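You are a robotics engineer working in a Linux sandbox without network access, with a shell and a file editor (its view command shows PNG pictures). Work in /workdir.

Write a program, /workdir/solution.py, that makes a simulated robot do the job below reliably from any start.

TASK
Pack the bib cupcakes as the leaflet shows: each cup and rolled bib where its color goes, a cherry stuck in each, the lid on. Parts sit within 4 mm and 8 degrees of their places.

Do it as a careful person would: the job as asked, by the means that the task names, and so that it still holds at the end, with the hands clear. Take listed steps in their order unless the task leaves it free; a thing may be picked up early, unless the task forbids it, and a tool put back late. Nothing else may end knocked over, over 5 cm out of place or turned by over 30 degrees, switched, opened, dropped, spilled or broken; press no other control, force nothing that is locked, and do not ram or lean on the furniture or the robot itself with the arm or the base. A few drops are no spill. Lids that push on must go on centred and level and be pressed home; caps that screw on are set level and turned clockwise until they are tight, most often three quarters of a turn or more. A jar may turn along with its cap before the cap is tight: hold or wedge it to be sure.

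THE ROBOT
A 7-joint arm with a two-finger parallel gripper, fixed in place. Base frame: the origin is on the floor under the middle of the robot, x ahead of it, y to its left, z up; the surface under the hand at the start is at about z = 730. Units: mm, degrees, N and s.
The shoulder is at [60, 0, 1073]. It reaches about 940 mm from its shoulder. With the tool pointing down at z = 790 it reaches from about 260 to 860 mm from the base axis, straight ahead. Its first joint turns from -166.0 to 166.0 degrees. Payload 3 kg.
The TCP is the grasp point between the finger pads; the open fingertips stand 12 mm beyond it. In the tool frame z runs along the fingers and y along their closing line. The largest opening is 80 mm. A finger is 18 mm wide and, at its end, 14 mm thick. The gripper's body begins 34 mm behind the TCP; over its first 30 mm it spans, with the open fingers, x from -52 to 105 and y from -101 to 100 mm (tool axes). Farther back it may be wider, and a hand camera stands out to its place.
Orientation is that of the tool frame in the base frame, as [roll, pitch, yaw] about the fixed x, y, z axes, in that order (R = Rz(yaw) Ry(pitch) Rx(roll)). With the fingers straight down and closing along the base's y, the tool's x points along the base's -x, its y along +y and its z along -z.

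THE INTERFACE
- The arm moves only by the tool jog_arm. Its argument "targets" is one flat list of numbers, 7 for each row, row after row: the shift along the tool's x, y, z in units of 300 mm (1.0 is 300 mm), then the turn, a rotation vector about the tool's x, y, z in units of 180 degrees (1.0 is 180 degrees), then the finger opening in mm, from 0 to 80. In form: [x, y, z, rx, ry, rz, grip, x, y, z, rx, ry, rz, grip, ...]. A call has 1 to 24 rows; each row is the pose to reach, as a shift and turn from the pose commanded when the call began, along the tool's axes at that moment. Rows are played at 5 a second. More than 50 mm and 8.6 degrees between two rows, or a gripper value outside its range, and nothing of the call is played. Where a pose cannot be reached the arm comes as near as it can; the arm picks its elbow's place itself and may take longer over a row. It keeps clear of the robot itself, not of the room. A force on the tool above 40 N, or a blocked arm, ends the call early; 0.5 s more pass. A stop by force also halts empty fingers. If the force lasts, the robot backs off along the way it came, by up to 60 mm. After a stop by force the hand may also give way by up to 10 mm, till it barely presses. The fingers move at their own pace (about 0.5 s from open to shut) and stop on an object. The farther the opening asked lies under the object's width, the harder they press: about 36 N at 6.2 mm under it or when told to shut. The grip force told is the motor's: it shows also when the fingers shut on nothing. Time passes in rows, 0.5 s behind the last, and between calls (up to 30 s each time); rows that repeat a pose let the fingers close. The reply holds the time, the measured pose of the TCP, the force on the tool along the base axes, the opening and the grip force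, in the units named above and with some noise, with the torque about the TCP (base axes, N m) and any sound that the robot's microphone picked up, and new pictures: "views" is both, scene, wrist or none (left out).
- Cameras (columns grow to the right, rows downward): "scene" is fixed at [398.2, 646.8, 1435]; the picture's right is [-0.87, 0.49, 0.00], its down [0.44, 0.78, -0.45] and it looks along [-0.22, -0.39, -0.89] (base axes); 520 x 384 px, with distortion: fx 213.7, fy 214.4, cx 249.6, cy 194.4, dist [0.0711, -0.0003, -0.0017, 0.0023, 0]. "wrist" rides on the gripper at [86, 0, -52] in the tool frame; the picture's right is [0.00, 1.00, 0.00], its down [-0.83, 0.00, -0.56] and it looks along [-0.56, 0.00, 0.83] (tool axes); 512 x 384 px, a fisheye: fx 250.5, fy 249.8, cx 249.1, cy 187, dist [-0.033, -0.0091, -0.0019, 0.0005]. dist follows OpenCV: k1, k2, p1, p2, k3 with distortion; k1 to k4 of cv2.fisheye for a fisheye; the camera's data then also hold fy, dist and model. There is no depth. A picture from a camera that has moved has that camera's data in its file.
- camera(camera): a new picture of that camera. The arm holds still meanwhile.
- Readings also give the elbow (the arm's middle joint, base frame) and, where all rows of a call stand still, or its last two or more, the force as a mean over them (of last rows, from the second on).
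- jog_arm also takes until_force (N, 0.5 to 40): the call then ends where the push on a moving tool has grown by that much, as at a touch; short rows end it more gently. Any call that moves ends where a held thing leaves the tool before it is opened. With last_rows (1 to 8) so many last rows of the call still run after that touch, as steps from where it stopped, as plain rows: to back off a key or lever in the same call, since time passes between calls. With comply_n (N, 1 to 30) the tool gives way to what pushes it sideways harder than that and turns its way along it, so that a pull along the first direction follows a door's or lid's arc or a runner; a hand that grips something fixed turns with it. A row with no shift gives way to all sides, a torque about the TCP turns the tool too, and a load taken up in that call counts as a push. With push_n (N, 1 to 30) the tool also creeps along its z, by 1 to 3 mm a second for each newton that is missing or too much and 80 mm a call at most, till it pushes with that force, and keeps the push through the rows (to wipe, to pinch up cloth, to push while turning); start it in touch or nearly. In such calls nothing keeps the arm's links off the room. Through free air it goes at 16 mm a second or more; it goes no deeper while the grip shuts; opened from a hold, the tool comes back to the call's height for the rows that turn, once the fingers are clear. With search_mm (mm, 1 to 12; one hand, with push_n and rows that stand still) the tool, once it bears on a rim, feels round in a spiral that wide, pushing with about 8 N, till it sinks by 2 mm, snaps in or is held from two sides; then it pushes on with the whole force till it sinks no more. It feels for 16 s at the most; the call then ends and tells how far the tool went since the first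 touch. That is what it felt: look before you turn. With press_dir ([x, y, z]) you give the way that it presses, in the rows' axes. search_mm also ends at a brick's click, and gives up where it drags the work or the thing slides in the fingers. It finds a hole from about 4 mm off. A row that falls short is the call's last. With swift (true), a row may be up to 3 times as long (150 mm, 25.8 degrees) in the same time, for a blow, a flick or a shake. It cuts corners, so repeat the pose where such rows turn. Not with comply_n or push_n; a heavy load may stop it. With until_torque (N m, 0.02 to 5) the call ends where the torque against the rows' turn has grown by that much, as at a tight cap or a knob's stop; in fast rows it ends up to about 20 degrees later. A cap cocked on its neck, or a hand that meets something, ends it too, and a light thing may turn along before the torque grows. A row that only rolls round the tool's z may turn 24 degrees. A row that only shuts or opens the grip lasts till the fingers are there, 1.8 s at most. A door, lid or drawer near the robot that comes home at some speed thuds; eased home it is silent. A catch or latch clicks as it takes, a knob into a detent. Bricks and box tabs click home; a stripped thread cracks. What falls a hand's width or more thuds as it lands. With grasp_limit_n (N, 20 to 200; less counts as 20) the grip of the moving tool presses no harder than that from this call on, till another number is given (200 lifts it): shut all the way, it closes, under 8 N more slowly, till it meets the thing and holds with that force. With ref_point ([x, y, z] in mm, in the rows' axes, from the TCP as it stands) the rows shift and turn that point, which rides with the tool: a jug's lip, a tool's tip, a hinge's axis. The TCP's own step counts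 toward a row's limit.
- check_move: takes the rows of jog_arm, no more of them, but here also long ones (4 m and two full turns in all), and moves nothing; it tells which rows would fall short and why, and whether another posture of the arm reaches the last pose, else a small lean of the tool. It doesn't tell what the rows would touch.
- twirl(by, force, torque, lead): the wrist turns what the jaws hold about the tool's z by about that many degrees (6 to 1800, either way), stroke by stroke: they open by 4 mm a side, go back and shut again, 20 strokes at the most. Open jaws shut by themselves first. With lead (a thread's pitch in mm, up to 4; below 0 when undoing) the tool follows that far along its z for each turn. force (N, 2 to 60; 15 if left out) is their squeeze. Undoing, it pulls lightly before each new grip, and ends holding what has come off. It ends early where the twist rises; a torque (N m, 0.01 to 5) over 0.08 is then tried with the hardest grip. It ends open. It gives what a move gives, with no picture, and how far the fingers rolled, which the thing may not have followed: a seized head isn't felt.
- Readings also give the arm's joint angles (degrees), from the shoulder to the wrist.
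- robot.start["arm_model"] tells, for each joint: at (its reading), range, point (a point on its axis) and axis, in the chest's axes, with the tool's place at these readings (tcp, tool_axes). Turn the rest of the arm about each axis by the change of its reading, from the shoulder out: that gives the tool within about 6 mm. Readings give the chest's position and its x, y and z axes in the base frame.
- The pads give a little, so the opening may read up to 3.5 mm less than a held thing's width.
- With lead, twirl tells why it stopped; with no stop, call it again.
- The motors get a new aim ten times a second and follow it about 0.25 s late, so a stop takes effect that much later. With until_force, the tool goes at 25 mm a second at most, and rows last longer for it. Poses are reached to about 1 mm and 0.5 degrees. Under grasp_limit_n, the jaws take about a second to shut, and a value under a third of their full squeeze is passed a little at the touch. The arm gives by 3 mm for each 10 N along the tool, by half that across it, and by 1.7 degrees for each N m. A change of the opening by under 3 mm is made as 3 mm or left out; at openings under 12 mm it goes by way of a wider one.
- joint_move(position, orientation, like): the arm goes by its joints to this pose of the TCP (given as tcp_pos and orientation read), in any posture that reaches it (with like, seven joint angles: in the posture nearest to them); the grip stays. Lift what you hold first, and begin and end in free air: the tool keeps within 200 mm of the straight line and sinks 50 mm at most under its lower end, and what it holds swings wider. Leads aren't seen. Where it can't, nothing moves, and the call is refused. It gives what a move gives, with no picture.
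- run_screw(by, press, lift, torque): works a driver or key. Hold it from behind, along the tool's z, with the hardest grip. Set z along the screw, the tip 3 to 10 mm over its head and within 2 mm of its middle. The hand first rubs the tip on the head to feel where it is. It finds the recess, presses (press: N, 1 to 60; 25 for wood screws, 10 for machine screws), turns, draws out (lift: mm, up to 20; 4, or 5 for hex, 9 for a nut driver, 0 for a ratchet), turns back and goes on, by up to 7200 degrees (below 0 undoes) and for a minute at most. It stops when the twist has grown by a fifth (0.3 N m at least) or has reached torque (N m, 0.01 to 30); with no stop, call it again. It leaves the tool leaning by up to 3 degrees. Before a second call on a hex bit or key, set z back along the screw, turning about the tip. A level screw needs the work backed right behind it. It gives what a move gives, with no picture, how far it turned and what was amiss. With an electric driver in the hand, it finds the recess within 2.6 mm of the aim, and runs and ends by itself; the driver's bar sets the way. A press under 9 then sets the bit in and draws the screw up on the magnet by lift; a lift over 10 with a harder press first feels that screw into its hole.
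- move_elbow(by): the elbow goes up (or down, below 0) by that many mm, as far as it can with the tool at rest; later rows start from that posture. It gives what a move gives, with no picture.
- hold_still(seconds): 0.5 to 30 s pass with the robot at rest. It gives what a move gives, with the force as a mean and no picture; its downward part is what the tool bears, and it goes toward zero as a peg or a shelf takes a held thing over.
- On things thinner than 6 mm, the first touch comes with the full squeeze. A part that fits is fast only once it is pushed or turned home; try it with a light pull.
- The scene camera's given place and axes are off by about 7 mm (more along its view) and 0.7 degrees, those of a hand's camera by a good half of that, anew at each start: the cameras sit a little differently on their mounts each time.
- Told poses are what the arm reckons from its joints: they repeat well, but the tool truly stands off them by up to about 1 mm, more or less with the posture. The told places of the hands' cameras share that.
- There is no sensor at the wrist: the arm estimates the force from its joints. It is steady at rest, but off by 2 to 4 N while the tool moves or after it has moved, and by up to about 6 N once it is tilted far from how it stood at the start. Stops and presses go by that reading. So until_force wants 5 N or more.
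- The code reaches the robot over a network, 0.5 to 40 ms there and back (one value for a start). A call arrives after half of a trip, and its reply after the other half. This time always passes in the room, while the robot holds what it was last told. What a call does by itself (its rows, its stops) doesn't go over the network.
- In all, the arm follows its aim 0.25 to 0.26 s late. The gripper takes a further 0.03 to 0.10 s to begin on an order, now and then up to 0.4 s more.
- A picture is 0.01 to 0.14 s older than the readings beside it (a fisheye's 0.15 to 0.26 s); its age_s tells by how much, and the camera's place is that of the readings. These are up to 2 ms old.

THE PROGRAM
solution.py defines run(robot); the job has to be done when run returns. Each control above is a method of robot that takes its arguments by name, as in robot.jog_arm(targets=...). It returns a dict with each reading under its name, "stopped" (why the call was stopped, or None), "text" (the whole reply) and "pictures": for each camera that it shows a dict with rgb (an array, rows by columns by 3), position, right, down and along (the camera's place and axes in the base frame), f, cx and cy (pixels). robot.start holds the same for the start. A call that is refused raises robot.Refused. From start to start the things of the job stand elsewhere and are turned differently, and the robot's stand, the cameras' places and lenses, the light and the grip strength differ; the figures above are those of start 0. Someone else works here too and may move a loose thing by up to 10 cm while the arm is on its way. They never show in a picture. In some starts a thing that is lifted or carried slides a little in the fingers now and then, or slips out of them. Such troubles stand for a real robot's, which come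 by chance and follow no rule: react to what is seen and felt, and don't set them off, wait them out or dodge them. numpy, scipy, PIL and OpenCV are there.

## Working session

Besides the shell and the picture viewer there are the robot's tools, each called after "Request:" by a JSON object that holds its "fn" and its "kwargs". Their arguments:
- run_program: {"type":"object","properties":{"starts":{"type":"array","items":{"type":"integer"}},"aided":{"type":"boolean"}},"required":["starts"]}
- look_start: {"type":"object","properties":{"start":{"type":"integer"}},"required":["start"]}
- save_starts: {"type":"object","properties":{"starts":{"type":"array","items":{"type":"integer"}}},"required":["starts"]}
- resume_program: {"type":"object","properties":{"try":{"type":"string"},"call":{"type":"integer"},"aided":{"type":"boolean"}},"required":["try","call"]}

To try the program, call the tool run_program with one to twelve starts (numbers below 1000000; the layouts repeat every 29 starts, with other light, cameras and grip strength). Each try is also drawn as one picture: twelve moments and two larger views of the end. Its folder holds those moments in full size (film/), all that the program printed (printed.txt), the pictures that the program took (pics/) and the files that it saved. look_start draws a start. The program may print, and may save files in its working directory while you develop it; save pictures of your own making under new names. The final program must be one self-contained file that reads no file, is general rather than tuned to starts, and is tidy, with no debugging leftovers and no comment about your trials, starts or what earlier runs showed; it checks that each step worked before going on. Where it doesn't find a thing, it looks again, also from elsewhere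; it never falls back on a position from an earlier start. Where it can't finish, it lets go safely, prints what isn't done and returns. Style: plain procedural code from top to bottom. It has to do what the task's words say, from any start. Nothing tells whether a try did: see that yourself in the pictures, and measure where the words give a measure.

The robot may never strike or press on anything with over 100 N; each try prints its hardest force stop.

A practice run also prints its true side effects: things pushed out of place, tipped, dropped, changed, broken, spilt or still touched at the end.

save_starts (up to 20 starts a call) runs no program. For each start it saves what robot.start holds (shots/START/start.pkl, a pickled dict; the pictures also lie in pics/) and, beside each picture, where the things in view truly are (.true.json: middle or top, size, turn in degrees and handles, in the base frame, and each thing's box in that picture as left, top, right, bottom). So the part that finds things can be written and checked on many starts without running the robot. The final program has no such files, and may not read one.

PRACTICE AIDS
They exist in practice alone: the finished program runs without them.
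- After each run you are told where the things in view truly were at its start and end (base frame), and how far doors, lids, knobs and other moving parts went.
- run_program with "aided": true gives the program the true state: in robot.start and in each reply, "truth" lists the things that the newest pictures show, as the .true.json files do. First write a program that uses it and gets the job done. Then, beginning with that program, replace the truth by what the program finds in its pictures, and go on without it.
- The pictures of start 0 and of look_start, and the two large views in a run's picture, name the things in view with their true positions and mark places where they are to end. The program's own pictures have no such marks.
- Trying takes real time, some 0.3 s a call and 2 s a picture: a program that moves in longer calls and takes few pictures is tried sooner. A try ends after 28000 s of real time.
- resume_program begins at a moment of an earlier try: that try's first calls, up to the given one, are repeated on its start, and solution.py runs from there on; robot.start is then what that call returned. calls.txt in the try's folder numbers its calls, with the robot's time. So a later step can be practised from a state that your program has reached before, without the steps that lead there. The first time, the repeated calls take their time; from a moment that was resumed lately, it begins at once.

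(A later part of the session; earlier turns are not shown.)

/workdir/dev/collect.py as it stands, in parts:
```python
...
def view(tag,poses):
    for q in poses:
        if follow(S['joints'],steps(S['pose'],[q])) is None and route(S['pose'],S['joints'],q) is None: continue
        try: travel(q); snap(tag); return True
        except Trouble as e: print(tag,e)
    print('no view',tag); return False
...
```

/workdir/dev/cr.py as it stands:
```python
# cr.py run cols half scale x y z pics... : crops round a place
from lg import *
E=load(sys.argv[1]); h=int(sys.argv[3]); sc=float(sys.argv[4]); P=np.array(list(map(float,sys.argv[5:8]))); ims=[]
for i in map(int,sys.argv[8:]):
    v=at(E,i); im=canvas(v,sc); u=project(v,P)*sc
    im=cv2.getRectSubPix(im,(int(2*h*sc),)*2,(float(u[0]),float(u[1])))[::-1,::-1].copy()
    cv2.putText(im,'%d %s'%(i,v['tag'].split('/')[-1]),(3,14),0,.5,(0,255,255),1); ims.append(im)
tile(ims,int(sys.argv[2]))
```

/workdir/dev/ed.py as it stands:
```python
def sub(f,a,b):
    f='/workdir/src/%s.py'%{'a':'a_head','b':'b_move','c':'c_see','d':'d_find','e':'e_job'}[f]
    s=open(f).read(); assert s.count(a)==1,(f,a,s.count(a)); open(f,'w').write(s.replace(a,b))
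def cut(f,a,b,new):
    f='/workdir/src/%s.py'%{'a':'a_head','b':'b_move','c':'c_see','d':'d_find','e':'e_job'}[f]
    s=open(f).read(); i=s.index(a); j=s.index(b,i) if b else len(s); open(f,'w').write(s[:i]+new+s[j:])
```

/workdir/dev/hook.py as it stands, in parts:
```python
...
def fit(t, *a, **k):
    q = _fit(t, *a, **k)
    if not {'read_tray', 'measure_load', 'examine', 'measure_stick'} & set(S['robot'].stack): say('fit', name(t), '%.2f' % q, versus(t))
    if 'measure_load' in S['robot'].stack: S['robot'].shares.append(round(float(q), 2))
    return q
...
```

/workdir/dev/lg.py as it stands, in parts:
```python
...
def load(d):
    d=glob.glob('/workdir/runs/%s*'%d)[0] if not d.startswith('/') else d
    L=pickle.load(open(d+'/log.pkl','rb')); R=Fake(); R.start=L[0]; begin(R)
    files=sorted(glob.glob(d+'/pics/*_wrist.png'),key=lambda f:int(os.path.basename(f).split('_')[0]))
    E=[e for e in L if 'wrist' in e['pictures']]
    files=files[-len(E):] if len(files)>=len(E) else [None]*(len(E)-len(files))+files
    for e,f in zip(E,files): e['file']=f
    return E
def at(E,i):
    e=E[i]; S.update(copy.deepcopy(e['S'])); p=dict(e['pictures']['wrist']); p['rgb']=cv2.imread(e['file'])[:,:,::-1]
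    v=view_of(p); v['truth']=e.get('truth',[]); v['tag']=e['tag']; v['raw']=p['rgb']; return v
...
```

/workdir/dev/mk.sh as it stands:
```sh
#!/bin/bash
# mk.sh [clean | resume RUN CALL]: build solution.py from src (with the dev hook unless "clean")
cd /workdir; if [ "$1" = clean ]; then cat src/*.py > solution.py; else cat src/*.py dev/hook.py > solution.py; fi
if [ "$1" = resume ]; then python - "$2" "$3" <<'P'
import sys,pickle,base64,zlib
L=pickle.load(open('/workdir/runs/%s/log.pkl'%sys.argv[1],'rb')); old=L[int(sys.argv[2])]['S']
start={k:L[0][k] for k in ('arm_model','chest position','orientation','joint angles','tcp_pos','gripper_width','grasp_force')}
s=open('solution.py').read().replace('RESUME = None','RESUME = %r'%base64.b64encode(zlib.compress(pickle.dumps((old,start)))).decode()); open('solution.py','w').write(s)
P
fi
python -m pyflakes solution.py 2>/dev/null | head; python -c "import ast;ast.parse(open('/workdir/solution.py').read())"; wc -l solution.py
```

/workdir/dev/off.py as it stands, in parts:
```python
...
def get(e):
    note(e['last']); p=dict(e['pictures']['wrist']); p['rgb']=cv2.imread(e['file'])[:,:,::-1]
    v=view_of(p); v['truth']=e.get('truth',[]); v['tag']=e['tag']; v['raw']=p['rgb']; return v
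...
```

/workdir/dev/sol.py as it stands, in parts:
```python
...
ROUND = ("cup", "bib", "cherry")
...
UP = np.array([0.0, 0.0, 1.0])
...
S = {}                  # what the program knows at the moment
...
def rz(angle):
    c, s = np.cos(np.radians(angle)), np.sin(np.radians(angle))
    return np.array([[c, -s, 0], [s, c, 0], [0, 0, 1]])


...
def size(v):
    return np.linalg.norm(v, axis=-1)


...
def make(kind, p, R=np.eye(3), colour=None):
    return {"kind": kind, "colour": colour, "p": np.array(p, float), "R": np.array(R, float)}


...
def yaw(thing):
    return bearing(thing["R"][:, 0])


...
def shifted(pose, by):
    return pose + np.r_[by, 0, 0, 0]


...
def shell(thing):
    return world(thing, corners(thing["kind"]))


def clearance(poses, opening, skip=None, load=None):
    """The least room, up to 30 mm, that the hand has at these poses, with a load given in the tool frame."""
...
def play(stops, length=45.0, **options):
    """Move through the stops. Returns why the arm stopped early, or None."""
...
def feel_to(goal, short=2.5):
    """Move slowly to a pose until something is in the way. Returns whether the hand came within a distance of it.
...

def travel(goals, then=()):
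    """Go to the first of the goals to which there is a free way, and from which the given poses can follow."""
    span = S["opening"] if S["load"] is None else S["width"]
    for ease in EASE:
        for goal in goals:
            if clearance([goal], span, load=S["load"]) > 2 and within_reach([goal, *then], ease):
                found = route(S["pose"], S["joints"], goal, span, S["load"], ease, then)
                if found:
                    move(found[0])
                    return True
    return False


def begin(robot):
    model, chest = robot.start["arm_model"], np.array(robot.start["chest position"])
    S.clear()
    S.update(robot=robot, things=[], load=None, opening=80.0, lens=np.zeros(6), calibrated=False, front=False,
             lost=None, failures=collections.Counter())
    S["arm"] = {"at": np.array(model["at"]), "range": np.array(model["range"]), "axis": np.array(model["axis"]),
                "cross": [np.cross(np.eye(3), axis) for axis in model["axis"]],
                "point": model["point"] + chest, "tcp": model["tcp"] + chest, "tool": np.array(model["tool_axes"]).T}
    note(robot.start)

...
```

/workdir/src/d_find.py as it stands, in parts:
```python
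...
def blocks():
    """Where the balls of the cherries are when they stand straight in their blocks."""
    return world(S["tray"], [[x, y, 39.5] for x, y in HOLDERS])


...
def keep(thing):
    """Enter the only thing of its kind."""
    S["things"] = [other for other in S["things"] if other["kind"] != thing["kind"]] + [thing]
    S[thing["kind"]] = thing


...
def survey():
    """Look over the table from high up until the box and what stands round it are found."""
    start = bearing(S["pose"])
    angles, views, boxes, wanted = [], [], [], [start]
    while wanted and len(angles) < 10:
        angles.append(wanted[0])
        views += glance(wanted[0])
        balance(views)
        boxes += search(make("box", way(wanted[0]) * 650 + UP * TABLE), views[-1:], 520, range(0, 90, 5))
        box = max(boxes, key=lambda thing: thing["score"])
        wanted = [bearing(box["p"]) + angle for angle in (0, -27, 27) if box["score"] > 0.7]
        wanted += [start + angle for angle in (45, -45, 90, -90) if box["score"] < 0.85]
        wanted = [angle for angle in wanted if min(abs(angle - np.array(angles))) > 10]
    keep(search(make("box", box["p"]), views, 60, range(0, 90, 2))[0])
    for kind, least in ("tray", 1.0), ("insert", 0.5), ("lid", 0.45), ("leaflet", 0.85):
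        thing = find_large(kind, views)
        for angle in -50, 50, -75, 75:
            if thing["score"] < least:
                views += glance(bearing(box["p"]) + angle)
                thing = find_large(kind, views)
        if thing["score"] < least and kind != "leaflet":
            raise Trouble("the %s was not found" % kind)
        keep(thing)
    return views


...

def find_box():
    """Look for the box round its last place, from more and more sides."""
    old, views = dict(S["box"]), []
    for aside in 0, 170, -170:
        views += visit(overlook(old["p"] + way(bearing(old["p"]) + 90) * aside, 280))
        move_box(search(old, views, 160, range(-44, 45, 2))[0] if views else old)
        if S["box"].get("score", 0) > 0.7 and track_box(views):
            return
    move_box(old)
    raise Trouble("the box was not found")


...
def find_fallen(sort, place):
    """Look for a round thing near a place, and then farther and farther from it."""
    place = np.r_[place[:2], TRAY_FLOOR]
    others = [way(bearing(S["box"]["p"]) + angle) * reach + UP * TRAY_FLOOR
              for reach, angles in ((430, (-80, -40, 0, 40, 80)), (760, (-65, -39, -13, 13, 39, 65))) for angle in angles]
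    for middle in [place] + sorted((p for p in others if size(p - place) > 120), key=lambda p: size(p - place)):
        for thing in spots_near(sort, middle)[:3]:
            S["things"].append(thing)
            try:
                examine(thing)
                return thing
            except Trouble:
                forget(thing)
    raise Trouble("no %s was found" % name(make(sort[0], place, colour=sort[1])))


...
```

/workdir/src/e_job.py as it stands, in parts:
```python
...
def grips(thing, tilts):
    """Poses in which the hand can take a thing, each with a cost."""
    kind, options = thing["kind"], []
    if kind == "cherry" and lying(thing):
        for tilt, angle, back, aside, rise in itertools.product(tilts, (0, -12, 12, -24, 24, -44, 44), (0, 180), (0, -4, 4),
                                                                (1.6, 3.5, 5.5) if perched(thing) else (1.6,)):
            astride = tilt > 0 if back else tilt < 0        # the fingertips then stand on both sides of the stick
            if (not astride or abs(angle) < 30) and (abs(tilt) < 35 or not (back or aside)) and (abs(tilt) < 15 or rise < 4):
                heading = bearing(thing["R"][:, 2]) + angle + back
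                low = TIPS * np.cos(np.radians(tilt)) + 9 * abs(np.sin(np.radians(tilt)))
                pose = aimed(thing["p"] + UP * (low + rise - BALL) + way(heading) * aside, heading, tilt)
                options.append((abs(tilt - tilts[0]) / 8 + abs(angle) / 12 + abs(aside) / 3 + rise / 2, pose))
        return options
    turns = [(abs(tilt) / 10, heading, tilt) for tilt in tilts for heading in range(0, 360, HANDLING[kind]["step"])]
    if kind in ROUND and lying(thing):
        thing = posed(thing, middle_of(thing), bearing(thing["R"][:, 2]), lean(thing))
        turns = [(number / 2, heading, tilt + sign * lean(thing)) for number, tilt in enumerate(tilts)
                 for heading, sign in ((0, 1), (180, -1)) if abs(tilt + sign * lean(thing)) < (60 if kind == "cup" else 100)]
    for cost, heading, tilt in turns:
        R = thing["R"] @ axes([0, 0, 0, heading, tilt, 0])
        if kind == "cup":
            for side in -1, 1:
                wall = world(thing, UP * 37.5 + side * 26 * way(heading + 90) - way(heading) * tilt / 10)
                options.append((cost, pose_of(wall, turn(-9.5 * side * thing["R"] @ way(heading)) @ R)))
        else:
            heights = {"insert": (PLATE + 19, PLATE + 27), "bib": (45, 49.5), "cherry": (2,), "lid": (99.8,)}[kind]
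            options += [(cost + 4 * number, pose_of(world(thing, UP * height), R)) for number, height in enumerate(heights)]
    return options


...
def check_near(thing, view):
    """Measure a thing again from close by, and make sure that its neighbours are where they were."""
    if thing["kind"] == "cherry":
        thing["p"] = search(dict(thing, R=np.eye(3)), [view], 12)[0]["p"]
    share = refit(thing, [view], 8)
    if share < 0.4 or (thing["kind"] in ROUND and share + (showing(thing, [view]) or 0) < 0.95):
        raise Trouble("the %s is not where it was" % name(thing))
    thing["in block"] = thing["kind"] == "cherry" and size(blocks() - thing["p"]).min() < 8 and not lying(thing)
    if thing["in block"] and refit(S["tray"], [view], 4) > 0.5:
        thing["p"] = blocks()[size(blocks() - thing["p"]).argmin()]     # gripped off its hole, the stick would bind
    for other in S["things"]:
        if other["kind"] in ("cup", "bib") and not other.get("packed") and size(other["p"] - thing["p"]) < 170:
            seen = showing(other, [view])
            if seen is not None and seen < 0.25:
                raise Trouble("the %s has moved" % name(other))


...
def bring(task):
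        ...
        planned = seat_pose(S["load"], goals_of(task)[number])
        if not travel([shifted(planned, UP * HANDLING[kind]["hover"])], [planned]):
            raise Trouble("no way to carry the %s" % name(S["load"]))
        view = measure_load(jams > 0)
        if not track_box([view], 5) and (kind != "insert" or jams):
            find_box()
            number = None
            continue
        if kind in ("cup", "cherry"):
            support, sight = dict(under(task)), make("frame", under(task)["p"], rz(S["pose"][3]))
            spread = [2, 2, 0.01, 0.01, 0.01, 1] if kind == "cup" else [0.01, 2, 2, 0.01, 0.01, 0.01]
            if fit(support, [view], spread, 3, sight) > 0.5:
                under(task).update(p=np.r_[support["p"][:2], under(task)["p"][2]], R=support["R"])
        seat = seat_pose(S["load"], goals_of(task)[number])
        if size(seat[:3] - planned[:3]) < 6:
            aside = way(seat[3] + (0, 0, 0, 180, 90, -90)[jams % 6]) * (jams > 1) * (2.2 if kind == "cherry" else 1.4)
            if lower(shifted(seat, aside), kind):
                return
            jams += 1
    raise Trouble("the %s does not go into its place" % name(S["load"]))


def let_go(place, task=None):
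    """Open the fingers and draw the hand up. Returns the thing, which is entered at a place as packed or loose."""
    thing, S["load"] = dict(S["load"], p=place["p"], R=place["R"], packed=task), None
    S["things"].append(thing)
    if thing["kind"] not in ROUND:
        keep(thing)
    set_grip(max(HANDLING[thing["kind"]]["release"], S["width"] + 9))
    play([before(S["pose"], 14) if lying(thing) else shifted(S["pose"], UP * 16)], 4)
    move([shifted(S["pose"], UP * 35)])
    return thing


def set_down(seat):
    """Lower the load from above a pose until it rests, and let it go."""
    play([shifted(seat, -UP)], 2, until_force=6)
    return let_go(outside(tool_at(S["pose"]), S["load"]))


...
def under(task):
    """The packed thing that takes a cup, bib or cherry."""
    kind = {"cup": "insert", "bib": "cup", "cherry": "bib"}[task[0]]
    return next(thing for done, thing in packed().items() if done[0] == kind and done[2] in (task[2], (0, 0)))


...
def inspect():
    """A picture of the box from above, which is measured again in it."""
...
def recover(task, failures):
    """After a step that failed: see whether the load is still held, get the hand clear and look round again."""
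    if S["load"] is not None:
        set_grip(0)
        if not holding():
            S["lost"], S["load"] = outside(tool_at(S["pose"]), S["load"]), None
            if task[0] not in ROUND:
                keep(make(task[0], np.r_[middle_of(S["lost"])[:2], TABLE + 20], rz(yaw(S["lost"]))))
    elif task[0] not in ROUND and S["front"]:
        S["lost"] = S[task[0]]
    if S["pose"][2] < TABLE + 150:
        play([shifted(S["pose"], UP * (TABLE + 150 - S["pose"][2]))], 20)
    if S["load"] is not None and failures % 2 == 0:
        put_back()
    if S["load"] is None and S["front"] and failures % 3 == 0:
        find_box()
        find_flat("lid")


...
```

```bash
cd /workdir/dev; sed -n '147,154p' /tmp/t | cut -c1-130; sed -n '38,52p' /tmp/t | cut -c1-130; python lg.py 031 3 1 0 72 73 74 75 76 77; python - <<'E'
from lg import *
E=load('031')
for i in range(72,78): v=at(E,i); print(i,S['pose'].round(), end=';')
print(S['leaflet']['p'],yaw(S['leaflet']))
E
```

```text
c275 p64 recover/put_back: STOP force [515.6 274.6 751.2] F [-1.6 -0.7 3. ] w 16.8
c284 p66 : tray [('cherry*', 0.51)]
c288 p68 find_fallen: spots [514.9 275.4 735. ] []
c293 p70 find_fallen: spots [408.9 133. 735. ] []
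c297 p72 find_fallen: spots [718.5 247.6 735. ] []
c301 p74 find_fallen: spots [537.3 537.5 735. ] []
c307 p76 find_fallen: spots [227.8 364.7 735. ] []
c308 p76 find_fallen/spots_near: STOP stopped in row 18: the force on the tool passed its limit at 151 N (th [663. -61.7 975.2] F 
c102 p30 : tray [('cherry*', 0.57)]
c107 p32 : stick err [-1.2 0.4 0.1] dir 32 lean 78.0/78
c110 p33 take/check_near: fit cherry 1.00 err [0.1 0.3 0.1] dir 34 lean 78.0/78
c115 p33 : took cherry pose [517. 275. 837. -89. -39. -0.] w 16.2 j [ 17. 21. 9. 132. 75. 33. 47.]
c116 p34 : load [-4.5 0.1 3.8] [-0.69, -0.09, -0.72] w 16.2 err [0.3 0.4 0.7] dir 68 lean 83.0/79 0.96 0.98 3
c120 p35 bring: load [-4.5 -0.3 3.7] [-0.69, -0.1, -0.72] w 16.2 err [1.7 0.3 1.6] lean 0.7/8 0.92 0.92 1
c120 p35 bring: fit yellow bib 0.77 err [-1.4 5.7 -1.1] lean 0.0/0
c122 p35 bring/lower: STOP force [341.8 590.4 826. ] F [2.4 0.1 0. ] w 16.2
c123 p35 bring: JAM pose [341.1 590. 836.7 175.3 43.9 -6.6] dz 33.5 j [ 10. 69. 59. 88. -15. 64. -112.]
c125 p36 bring: load [-5.4 -0.5 3.7] [-0.53, -0.11, -0.84] w 16.2 err [-0.6 1.2 1.6] lean 11.2/12 0.84 0.94 3
c125 p36 bring: fit yellow bib 0.71 err [-1.2 8.5 0.3] lean 0.0/0
c127 p36 bring/lower: STOP force [341.8 593.1 828. ] F [ 0.5 -1.6 4. ] w 16.2
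c128 p36 bring: JAM pose [342.5 591.4 838.1 174.5 32.2 -6.2] dz 34.2 j [ 12. 62. 56. 94. -20. 56. -107.]
c130 p37 bring: load [-4.2 -0.6 2.8] [-0.51, -0.11, -0.86] w 16.2 err [0.6 1.3 1.3] lean 1.6/1 0.98 0.98 3
c130 p37 bring: fit yellow bib 0.46 err [-0.6 10.1 1.4] lean 0.0/0
72 [489. 534. 975.   5.   0.  -0.];73 [549. 491. 974. 105.   0.  -0.];74 [240. 319. 976. 105.  -0.   0.];75 [180. 360. 974.   5.  -0.   0.];76 [502. 314. 965.  32.   0.   0.];77 [560. 324. 950. 102.  -0.   0.];[539.1 669.1 730. ] -47.100805650354495
```

View /workdir/dev/a.png

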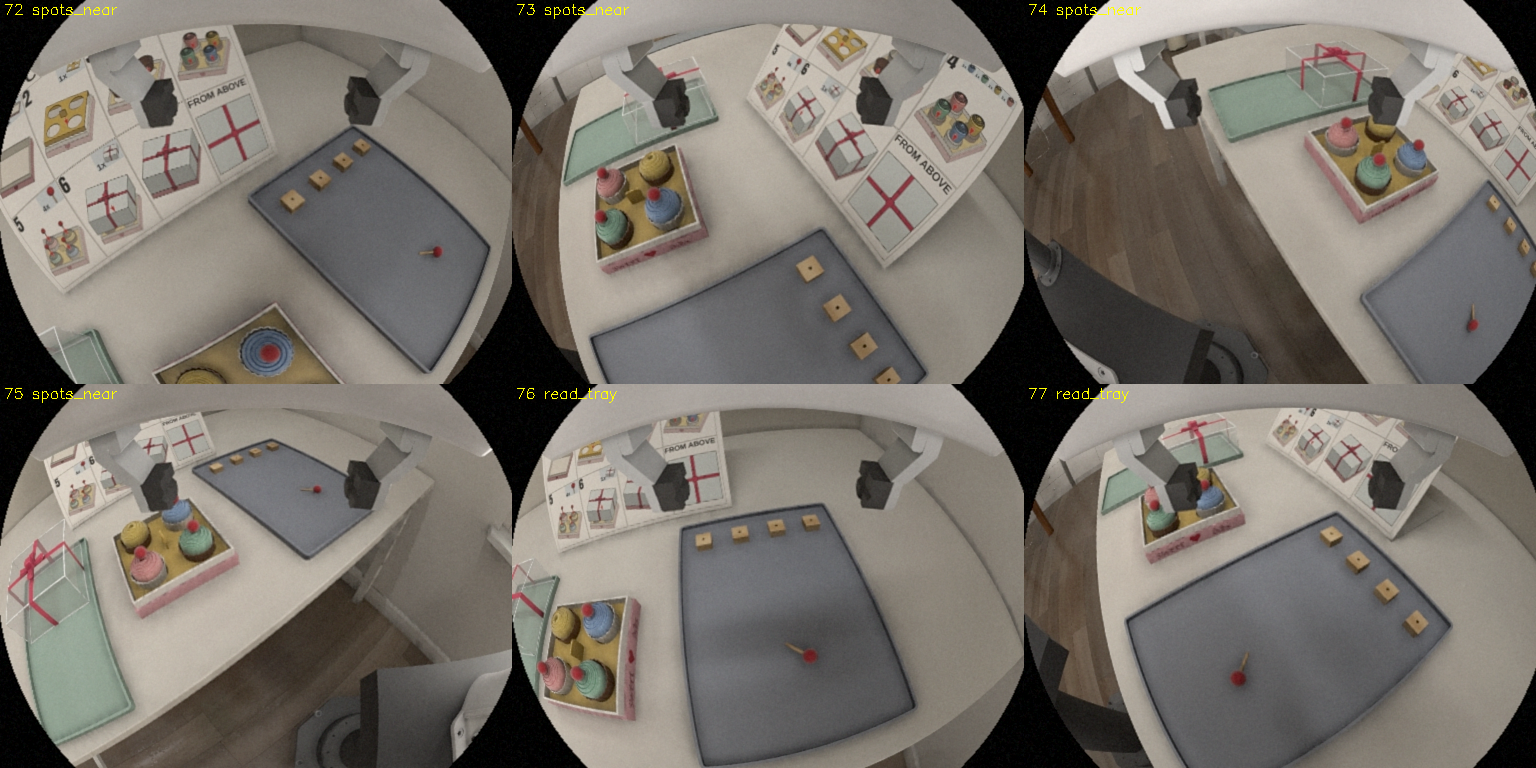

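```bash
cd /workdir/dev; python - <<'E'
from lg import *
E=load('031'); last=None
for i,e in enumerate(E[:45]):
    T=[(x['centre'],x['tilt']) for x in e.get('truth',[]) if x['name']=='rolled bib' and x['centre'][1]>560]
    b=[x['centre'] for x in e.get('truth',[]) if x['name']=='cupcake box']
    est=[t['p'] for t in e['S']['things'] if t['colour']=='yellow'] if 'S' in e else None
    if T and T!=last: print(i,e['n'],e['tag'],T,b,est); last=T
E
sed -n '15,36p' /tmp/t | cut -c1-125; python cr.py 031 3 90 2.2 337 582 795 9 35 36
```

```text
0 2 bring/measure_load [([337.0, 585.0, 765.0], 0)] [[332.0, 526.0, 748.0]] [array([337.5, 586.2, 737. ])]
36 130 bring/measure_load [([337.0, 584.0, 765.0], 0)] [[332.0, 526.0, 748.0]] [array([335.8, 593.5, 737. ])]
40 150 bring/measure_load [([338.0, 584.0, 765.0], 0)] [[332.0, 526.0, 748.0]] [array([336.7, 596.3, 737. ])]
41 155 bring/measure_load [([338.0, 583.0, 765.0], 0)] [[332.0, 526.0, 748.0]] [array([336.8, 596.4, 737. ])]
c33 p10 bring: load [1.3 0.1 2.7] [-0.03, -0.01, -1.0] w 16.2 err [-0.9 3. 0.1] lean 1.7/5 0.73 0.82 11
c33 p10 bring: fit blue bib 1.00 err [-0.4 1.3 1.8] lean 0.0/0
c35 p11 bring: load [1.7 0.1 2.5] [-0.01, -0.01, -1.0] w 16.2 err [-0.1 3.1 -0.2] lean 1.0/3 0.76 0.84 3
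c35 p11 bring: fit blue bib 1.00 err [-0.4 1.3 1.5] lean 0.0/0
c37 p11 bring: seated pose [389.1 524.4 806.6 99.8 0.4 -0.5] dz 0.4 j [ 58. 35. -0. 112. 0. 33. -42.]
c44 p13 confirm: examine cherry [389.6 520.1 803.2] err [-0.4 0.1 -0.5] lean 0.0/4 {'score': 0.95, 'share': 0.83, 'mark': 0.2
c49 p15 : tray [('cherry', 0.89), ('cherry*', 0.31)]
c51 p16 take/check_near: fit cherry 0.86 err [ 0.3 2.3 -0.2] lean 0.0/3
c51 p16 take/check_near: fit tray 0.79 err [1.2 1.3 0. ] yaw -0.1 lean 0.0/0
c56 p17 take/lifts_tray: fit tray 0.78 err [1.3 1.2 0. ] yaw -0.1 lean 0.0/0
c58 p17 : took cherry pose [590. 502. 856. 105. -0. 0.] w 16.5 j [ 37. 47. 9. 80. -8. 53. -57.]
c59 p18 : load [-1.5 0.4 2. ] [0.0, -0.04, -1.0] w 16.5 err [-0.8 3.1 -0.4] lean 2.2/3 0.34 0.96 3
c61 p19 bring: load [-1.5 0. 2.1] [0.0, -0.05, -1.0] w 16.2 err [-0.7 3.4 -0.8] lean 0.4/2 0.94 0.94 1
c61 p19 bring: fit pink bib 0.96 err [-0.1 2. 0.5] lean 0.0/0
c63 p19 bring: seated pose [273.9 530.7 805.6 99.7 -0.3 -2.6] dz -0.3 j [ 57. 30. 10. 122. -16. 28. -20.]
c70 p21 confirm: examine cherry [274.9 531.2 804.9] err [-0.1 1.2 1.2] lean 0.0/5 {'score': 0.88, 'share': 0.86, 'mark': 0.32
c76 p23 : tray [('cherry*', 0.42)]
c81 p25 : stick err [-0.8 1.2 0.1] dir -1 lean 78.0/78
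c81 p25 : plan None 1.6s
c83 p26 take/check_near: fit cherry 1.00 err [1.2 2.4 0.1] dir -1 lean 78.0/78
c88 p26 lay_out: took cherry pose [674. 348. 833. 31. 0. -0.] w 16.2 j [ 41. 45. -13. 88. 13. 48. -9.]
c90 p26 lay_out: STOP force [541.2 304.5 776.1] F [0.3 0.3 1. ] w 16.5
```

View /workdir/dev/a.png

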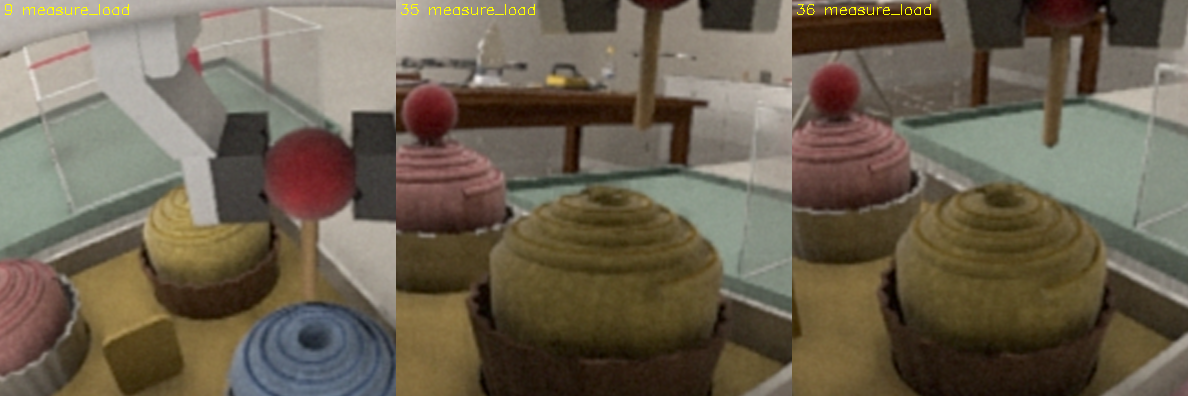

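```bash
cd /workdir/dev; python - <<'E'
from ed import *
sub('e','''        if kind in ("cup", "cherry"):
            support, sight = dict(under(task)), make("frame", under(task)["p"], rz(S["pose"][3]))
            spread = [2, 2, 0.01, 0.01, 0.01, 1] if kind == "cup" else [0.01, 2, 2, 0.01, 0.01, 0.01]
            if fit(support, [view], spread, 3, sight) > 0.5:
                under(task).update(p=np.r_[support["p"][:2], under(task)["p"][2]], R=support["R"])
''','''        if kind == "cup":
            follow_up(S["insert"], [view])
''')
sub('d','''def find_box():''','''def follow_up(thing, views):
    """Measure a packed thing again, which may have shifted a little in the box."""
    again = dict(thing)
    if views and fit(again, views, [2, 2, 0.01, 0.01, 0.01, 1], 3) > 0.6:
        thing.update(again)


def find_box():''')
sub('e','''    if S["load"] is None and S["front"] and failures % 3 == 0:
''','''    if S["load"] is None and task[0] in ROUND and failures % 2 == 0:
        follow_up(under(task), inspect())
    if S["load"] is None and S["front"] and failures % 3 == 0:
''')
sub('e','''        thing["p"] = blocks()[size(blocks() - thing["p"]).argmin()]     # gripped off its hole, the stick would bind
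''','''        across = view["tool"]["R"][:, 1]        # gripped beside its hole, the stick would bind
        off = blocks()[size(blocks() - thing["p"]).argmin()] - thing["p"]
        thing["p"] = thing["p"] + across * np.clip(off @ across, -1.5, 1.5)
''')
sub('e','''    play([shifted(seat, -UP)], 2, until_force=6)
    return let_go''','''    feel_to(shifted(seat, -UP))
    return let_go''')
sub('b','''def travel(goals, then=()):''','''def over_work(p):
    """Whether a place is over or near the part of the table that the job takes up. Farther out there may be a wall."""
    return S["area"] is None or cv2.pointPolygonTest(S["area"], (float(p[0]), float(p[1])), True) > -110


def travel(goals, then=()):''')
sub('b','if clearance([goal], span, load=S["load"]) > 2 and within','if over_work(goal) and clearance([goal], span, load=S["load"]) > 2 and within')
sub('b','lost=None, failures','lost=None, area=None, failures')
sub('d','for angle in (45, -45, 90, -90) if','for angle in (45, -45) if')
sub('d','for angle in -50, 50, -75, 75:','for angle in -50, 50:')
sub('d','''        keep(thing)
    return views
''','''        keep(thing)
    outline = np.vstack([shell(S[kind]) for kind in ("box", "tray", "insert", "lid")] + [S["leaflet"]["p"], UP])
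    S["area"] = cv2.convexHull(outline[:, :2].astype(np.float32))
    return views
''')
sub('d','''    for middle in [place] + sorted((p for p in others if size(p - place) > 120), key=lambda p: size(p - place)):''','''    others = [p for p in others if over_work(p) and size(p - place) > 120]
    for middle in [place] + sorted(others, key=lambda p: size(p - place)):''')
E
./mk.sh
```

```text
1802 solution.py
```

Request:
{"fn": "run_program", "kwargs": {"starts": [203,206,176,180,182,184], "aided": true}}

```text
start 203: the program ran to its end; ended at 1641 s after 828 calls; force stops 0; side effects: none; picture: runs/032_start203/film.png
truly, at the start (base frame, mm): cupcake box middle [387.0, 505.0, 748.0], turned 91.0 degrees; card insert middle [129.0, 689.0, 759.0], turned -44.0 degrees; clear lid middle [262.0, 828.0, 783.0], turned -44.0 degrees; baking cup middle [472.0, 306.0, 754.0], turned -45.0 degrees; rolled bib middle [663.0, 380.0, 763.0], turned -45.0 degrees; felt cherry pick middle [661.0, 500.0, 757.0], turned -45.0 degrees; baking cup middle [596.0, 185.0, 754.0], turned 56.0 degrees; rolled bib middle [564.0, 380.0, 763.0], turned 27.0 degrees; felt cherry pick middle [750.0, 338.0, 741.0], turned -16.0 degrees; baking cup middle [597.0, 314.0, 754.0], turned -45.0 degrees; rolled bib middle [530.0, 247.0, 763.0], turned 95.0 degrees; felt cherry pick middle [743.0, 418.0, 757.0], turned -45.0 degrees; baking cup middle [605.0, 439.0, 754.0], turned -45.0 degrees; rolled bib middle [681.0, 251.0, 763.0], turned -177.0 degrees; felt cherry pick middle [710.0, 325.0, 741.0], turned -103.0 degrees
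truly, at the end (base frame, mm): cupcake box middle [387.0, 505.0, 748.0], turned 92.0 degrees; card insert middle [386.0, 505.0, 758.0], turned -88.0 degrees; clear lid middle [262.0, 828.0, 783.0], turned -44.0 degrees; baking cup middle [424.0, 549.0, 753.0], turned -104.0 degrees; rolled bib middle [348.0, 464.0, 765.0], turned -45.0 degrees; felt cherry pick middle [428.0, 464.0, 791.0], turned -40.0 degrees; baking cup middle [429.0, 466.0, 753.0], turned 176.0 degrees; rolled bib middle [346.0, 544.0, 765.0], turned 28.0 degrees; felt cherry pick middle [750.0, 338.0, 741.0], turned -16.0 degrees; baking cup middle [346.0, 544.0, 753.0], turned -45.0 degrees; rolled bib middle [429.0, 465.0, 765.0], turned 95.0 degrees; felt cherry pick middle [377.0, 543.0, 767.0], turned -63.0 degrees; baking cup middle [349.0, 463.0, 753.0], turned -41.0 degrees; rolled bib middle [423.0, 549.0, 765.0], turned -173.0 degrees; lid tray middle [197.0, 761.0, 736.0], turned -44.0 degrees
Trouble: the cherry is not in its place.
Trouble: the cherry does not go into its place.
Trouble: the cherry is not where it was.
Trouble: the cherry does not go into its place.
Trouble: no way to take the cherry.
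Trouble: no way to take the cherry.
Trouble: no way to take the cherry.
Trouble: no way to take the cherry.
Trouble: no way to take the cherry.
Trouble: no way to take the cherry.
Trouble: no way to take the cherry.
Trouble: no way to take the cherry.
Not done: the cherry at (40.5, -40.5) in the box.
Not done: the cherry at (-40.5, 40.5) in the box.
Not done: the cherry at (40.5, 40.5) in the box.
Not done: the lid at (0, 0) in the box.

start 206: the program ran to its end; ended at 700 s after 329 calls; force stops 0; side effects: none; picture: runs/032_start206/film.png
truly, at the start (base frame, mm): cupcake box middle [332.0, 527.0, 748.0], turned 40.0 degrees; card insert middle [88.0, 643.0, 759.0], turned -50.0 degrees; clear lid middle [237.0, 766.0, 783.0], turned -50.0 degrees; baking cup middle [401.0, 306.0, 754.0], turned -45.0 degrees; rolled bib middle [596.0, 361.0, 763.0], turned 45.0 degrees; felt cherry pick middle [590.0, 500.0, 757.0], turned -45.0 degrees; baking cup middle [571.0, 233.0, 754.0], turned -120.0 degrees; rolled bib middle [467.0, 373.0, 763.0], turned 25.0 degrees; felt cherry pick middle [631.0, 458.0, 757.0], turned -45.0 degrees; baking cup middle [526.0, 314.0, 754.0], turned -45.0 degrees; rolled bib middle [460.0, 247.0, 763.0], turned 95.0 degrees; felt cherry pick middle [672.0, 418.0, 757.0], turned -45.0 degrees; baking cup middle [522.0, 445.0, 754.0], turned -14.0 degrees; rolled bib middle [638.0, 279.0, 763.0], turned -62.0 degrees; felt cherry pick middle [662.0, 341.0, 741.0], turned 123.0 degrees; bib tray middle [555.0, 343.0, 739.0], turned -45.0 degrees
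truly, at the end (base frame, mm): cupcake box middle [332.0, 527.0, 748.0], turned 40.0 degrees; card insert middle [331.0, 526.0, 758.0], turned -140.0 degrees; clear lid middle [333.0, 526.0, 800.0], turned -50.0 degrees; baking cup middle [274.0, 530.0, 753.0], turned -97.0 degrees; rolled bib middle [273.0, 530.0, 765.0], turned 43.0 degrees; felt cherry pick middle [273.0, 530.0, 791.0], turned -40.0 degrees; baking cup middle [326.0, 468.0, 753.0], turned -113.0 degrees; rolled bib middle [336.0, 583.0, 765.0], turned 20.0 degrees; felt cherry pick middle [326.0, 468.0, 791.0], turned -47.0 degrees; baking cup middle [336.0, 583.0, 753.0], turned -36.0 degrees; rolled bib middle [326.0, 467.0, 765.0], turned 86.0 degrees; felt cherry pick middle [388.0, 521.0, 791.0], turned -51.0 degrees; baking cup middle [388.0, 521.0, 753.0], turned -21.0 degrees; rolled bib middle [388.0, 520.0, 765.0], turned -72.0 degrees; felt cherry pick middle [337.0, 583.0, 791.0], turned -155.0 degrees; lid tray middle [164.0, 706.0, 736.0], turned -50.0 degrees
The box is packed.

start 176: the program ran to its end; ended at 998 s after 448 calls; force stops 0; side effects: none; picture: runs/032_start176/film.png
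truly, at the start (base frame, mm): cupcake box middle [377.0, 544.0, 748.0], turned 170.0 degrees; card insert middle [123.0, 687.0, 759.0], turned -53.0 degrees; clear lid middle [277.0, 802.0, 783.0], turned -53.0 degrees; baking cup middle [467.0, 318.0, 754.0], turned 91.0 degrees; rolled bib middle [658.0, 366.0, 763.0], turned 65.0 degrees; felt cherry pick middle [620.0, 496.0, 741.0], turned 134.0 degrees; baking cup middle [606.0, 177.0, 754.0], turned -24.0 degrees; rolled bib middle [538.0, 373.0, 763.0], turned 25.0 degrees; felt cherry pick middle [686.0, 434.0, 741.0], turned -143.0 degrees; baking cup middle [597.0, 314.0, 754.0], turned -45.0 degrees; rolled bib middle [563.0, 242.0, 763.0], turned -146.0 degrees; felt cherry pick middle [699.0, 302.0, 741.0], turned 176.0 degrees; baking cup middle [605.0, 439.0, 754.0], turned -45.0 degrees; rolled bib middle [655.0, 255.0, 763.0], turned 165.0 degrees; felt cherry pick middle [734.0, 375.0, 741.0], turned -133.0 degrees; lid tray middle [202.0, 746.0, 736.0], turned -53.0 degrees
truly, at the end (base frame, mm): cupcake box middle [376.0, 544.0, 748.0], turned 170.0 degrees; card insert middle [377.0, 544.0, 758.0], turned -10.0 degrees; clear lid middle [375.0, 544.0, 800.0], turned -10.0 degrees; baking cup middle [344.0, 592.0, 753.0], turned -160.0 degrees; rolled bib middle [410.0, 497.0, 765.0], turned 69.0 degrees; felt cherry pick middle [330.0, 512.0, 791.0], turned -87.0 degrees; baking cup middle [424.0, 578.0, 753.0], turned -37.0 degrees; rolled bib middle [330.0, 511.0, 765.0], turned -180.0 degrees; felt cherry pick middle [409.0, 497.0, 791.0], turned -143.0 degrees; baking cup middle [330.0, 512.0, 753.0], turned -40.0 degrees; rolled bib middle [423.0, 577.0, 765.0], turned -143.0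 degrees; felt cherry pick middle [424.0, 577.0, 791.0], turned -148.0 degrees; baking cup middle [409.0, 498.0, 753.0], turned -24.0 degrees; rolled bib middle [344.0, 591.0, 765.0], turned 169.0 degrees; felt cherry pick middle [344.0, 591.0, 791.0], turned -117.0 degrees; lid tray middle [202.0, 746.0, 736.0], turned -53.0 degrees
Trouble: the arm stopped: stopped in row 4: the held thing left the tool; the commanded pose is now the measured one.
Trouble: the arm stopped: stopped in row 8: the held thing left the tool; the commanded pose is now the measured one.
The box is packed.

start 180: the program ran to its end; ended at 1428 s after 727 calls; force stops 0; side effects: none; picture: runs/032_start180/film.png
truly, at the start (base frame, mm): cupcake box middle [281.0, 506.0, 748.0], turned 133.0 degrees; card insert middle [30.0, 619.0, 759.0], turned -45.0 degrees; clear lid middle [166.0, 756.0, 783.0], turned -45.0 degrees; baking cup middle [519.0, 424.0, 754.0], turned 38.0 degrees; rolled bib middle [557.0, 345.0, 763.0], turned -45.0 degrees; felt cherry pick middle [582.0, 268.0, 741.0], turned 171.0 degrees; baking cup middle [470.0, 177.0, 754.0], turned -124.0 degrees; rolled bib middle [389.0, 314.0, 763.0], turned -156.0 degrees; felt cherry pick middle [596.0, 423.0, 757.0], turned -45.0 degrees; baking cup middle [502.0, 291.0, 754.0], turned -114.0 degrees; rolled bib middle [351.0, 254.0, 763.0], turned 49.0 degrees; felt cherry pick middle [637.0, 382.0, 757.0], turned -45.0 degrees; baking cup middle [624.0, 309.0, 754.0], turned -146.0 degrees; rolled bib middle [549.0, 220.0, 763.0], turned 165.0 degrees; felt cherry pick middle [678.0, 341.0, 757.0], turned -45.0 degrees; bib tray middle [520.0, 308.0, 739.0], turned -45.0 degrees
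truly, at the end (base frame, mm): cupcake box middle [281.0, 506.0, 748.0], turned 133.0 degrees; card insert middle [282.0, 506.0, 758.0], turned -47.0 degrees; clear lid middle [166.0, 756.0, 783.0], turned -45.0 degrees; baking cup middle [283.0, 565.0, 753.0], turned 112.0 degrees; rolled bib middle [278.0, 449.0, 765.0], turned -49.0 degrees; felt cherry pick middle [278.0, 450.0, 791.0], turned -168.0 degrees; baking cup middle [224.0, 509.0, 753.0], turned -111.0 degrees; rolled bib middle [223.0, 509.0, 765.0], turned -157.0 degrees; felt cherry pick middle [285.0, 563.0, 791.0], turned -46.0 degrees; baking cup middle [339.0, 505.0, 753.0], turned -117.0 degrees; rolled bib middle [338.0, 504.0, 765.0], turned 46.0 degrees; felt cherry pick middle [338.0, 505.0, 791.0], turned -47.0 degrees; baking cup middle [279.0, 450.0, 753.0], turned -72.0 degrees; rolled bib middle [284.0, 564.0, 765.0], turned 160.0 degrees; felt cherry pick middle [677.0, 340.0, 757.0], turned -35.0 degrees; lid tray middle [100.0, 689.0, 736.0], turned -45.0 degrees
Trouble: the green bib is not where it was.
Trouble: the cherry binds in its block.
Trouble: the cherry binds in its block.
Trouble: the cherry binds in its block.
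Trouble: the cherry binds in its block.
Trouble: the cherry binds in its block.
Trouble: the cherry binds in its block.
Trouble: no cherry was found.
Trouble: no cherry was found.
Trouble: no cherry was found.
Trouble: the cherry binds in its block.
Trouble: the cherry binds in its block.
Trouble: the cherry binds in its block.
Trouble: no cherry was found.
Trouble: no cherry was found.
Trouble: no cherry was found.
Not done: the cherry at (40.5, 40.5) in the box.
Not done: the lid at (0, 0) in the box.

start 182: the program ran to its end; ended at 731 s after 335 calls; force stops 0; side effects: none; picture: runs/032_start182/film.png
truly, at the start (base frame, mm): cupcake box middle [408.0, 425.0, 748.0], turned -146.0 degrees; card insert middle [136.0, 614.0, 759.0], turned -45.0 degrees; clear lid middle [274.0, 749.0, 783.0], turned -45.0 degrees; baking cup middle [472.0, 235.0, 754.0], turned -45.0 degrees; rolled bib middle [663.0, 310.0, 763.0], turned -45.0 degrees; felt cherry pick middle [661.0, 429.0, 757.0], turned -45.0 degrees; baking cup middle [589.0, 118.0, 754.0], turned -45.0 degrees; rolled bib middle [538.0, 302.0, 763.0], turned 25.0 degrees; felt cherry pick middle [702.0, 388.0, 757.0], turned -45.0 degrees; baking cup middle [597.0, 243.0, 754.0], turned -45.0 degrees; rolled bib middle [530.0, 177.0, 763.0], turned 95.0 degrees; felt cherry pick middle [743.0, 347.0, 757.0], turned -45.0 degrees; baking cup middle [605.0, 368.0, 754.0], turned -45.0 degrees; rolled bib middle [715.0, 231.0, 763.0], turned 0.0 degrees; felt cherry pick middle [671.0, 180.0, 741.0], turned -79.0 degrees; bib tray middle [626.0, 272.0, 739.0], turned -45.0 degrees
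truly, at the end (base frame, mm): cupcake box middle [407.0, 425.0, 748.0], turned -146.0 degrees; card insert middle [407.0, 424.0, 758.0], turned -146.0 degrees; clear lid middle [407.0, 424.0, 800.0], turned -56.0 degrees; baking cup middle [464.0, 412.0, 753.0], turned -56.0 degrees; rolled bib middle [464.0, 412.0, 765.0], turned -43.0 degrees; felt cherry pick middle [419.0, 479.0, 791.0], turned -41.0 degrees; baking cup middle [420.0, 480.0, 753.0], turned -43.0 degrees; rolled bib middle [396.0, 367.0, 765.0], turned 28.0 degrees; felt cherry pick middle [464.0, 413.0, 791.0], turned -42.0 degrees; baking cup middle [396.0, 368.0, 753.0], turned 19.0 degrees; rolled bib middle [420.0, 479.0, 765.0], turned 99.0 degrees; felt cherry pick middle [350.0, 434.0, 791.0], turned -43.0 degrees; baking cup middle [352.0, 435.0, 753.0], turned -102.0 degrees; rolled bib middle [351.0, 434.0, 765.0], turned 3.0 degrees; felt cherry pick middle [396.0, 368.0, 791.0], turned -176.0 degrees; bib tray middle [626.0, 272.0, 739.0], turned -45.0 degrees
The box is packed.

start 184: the program ran to its end; ended at 909 s after 420 calls; force stops 0; side effects: none; picture: runs/032_start184/film.png
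truly, at the start (base frame, mm): cupcake box middle [307.0, 570.0, 748.0], turned 149.0 degrees; card insert middle [66.0, 679.0, 759.0], turned -41.0 degrees; clear lid middle [193.0, 824.0, 783.0], turned -41.0 degrees; baking cup middle [401.0, 306.0, 754.0], turned -45.0 degrees; rolled bib middle [593.0, 380.0, 763.0], turned -45.0 degrees; felt cherry pick middle [647.0, 399.0, 741.0], turned 70.0 degrees; baking cup middle [518.0, 189.0, 754.0], turned -45.0 degrees; rolled bib middle [467.0, 373.0, 763.0], turned 25.0 degrees; felt cherry pick middle [612.0, 316.0, 741.0], turned 117.0 degrees; baking cup middle [526.0, 314.0, 754.0], turned -45.0 degrees; rolled bib middle [460.0, 247.0, 763.0], turned 95.0 degrees; felt cherry pick middle [652.0, 333.0, 741.0], turned -130.0 degrees; baking cup middle [534.0, 439.0, 754.0], turned -45.0 degrees; rolled bib middle [585.0, 255.0, 763.0], turned 165.0 degrees; felt cherry pick middle [674.0, 306.0, 741.0], turned 108.0 degrees; bib tray middle [555.0, 343.0, 739.0], turned -45.0 degrees
truly, at the end (base frame, mm): cupcake box middle [308.0, 571.0, 748.0], turned 149.0 degrees; card insert middle [308.0, 572.0, 758.0], turned -31.0 degrees; clear lid middle [307.0, 571.0, 800.0], turned -31.0 degrees; baking cup middle [321.0, 517.0, 753.0], turned -31.0 degrees; rolled bib middle [320.0, 517.0, 765.0], turned -49.0 degrees; felt cherry pick middle [319.0, 517.0, 791.0], turned -150.0 degrees; baking cup middle [252.0, 559.0, 753.0], turned -47.0 degrees; rolled bib middle [251.0, 560.0, 765.0], turned 28.0 degrees; felt cherry pick middle [364.0, 588.0, 791.0], turned -135.0 degrees; baking cup middle [364.0, 586.0, 753.0], turned -81.0 degrees; rolled bib middle [363.0, 587.0, 765.0], turned 93.0 degrees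; felt cherry pick middle [294.0, 629.0, 791.0], turned -134.0 degrees; baking cup middle [294.0, 628.0, 753.0], turned 44.0 degrees; rolled bib middle [294.0, 628.0, 765.0], turned 162.0 degrees; felt cherry pick middle [251.0, 561.0, 791.0], turned 63.0 degrees; lid tray middle [131.0, 754.0, 736.0], turned -41.0 degrees
Trouble: the hand met something on its way to the cherry.
Trouble: the hand met something on its way to the cherry.
The box is packed.
```

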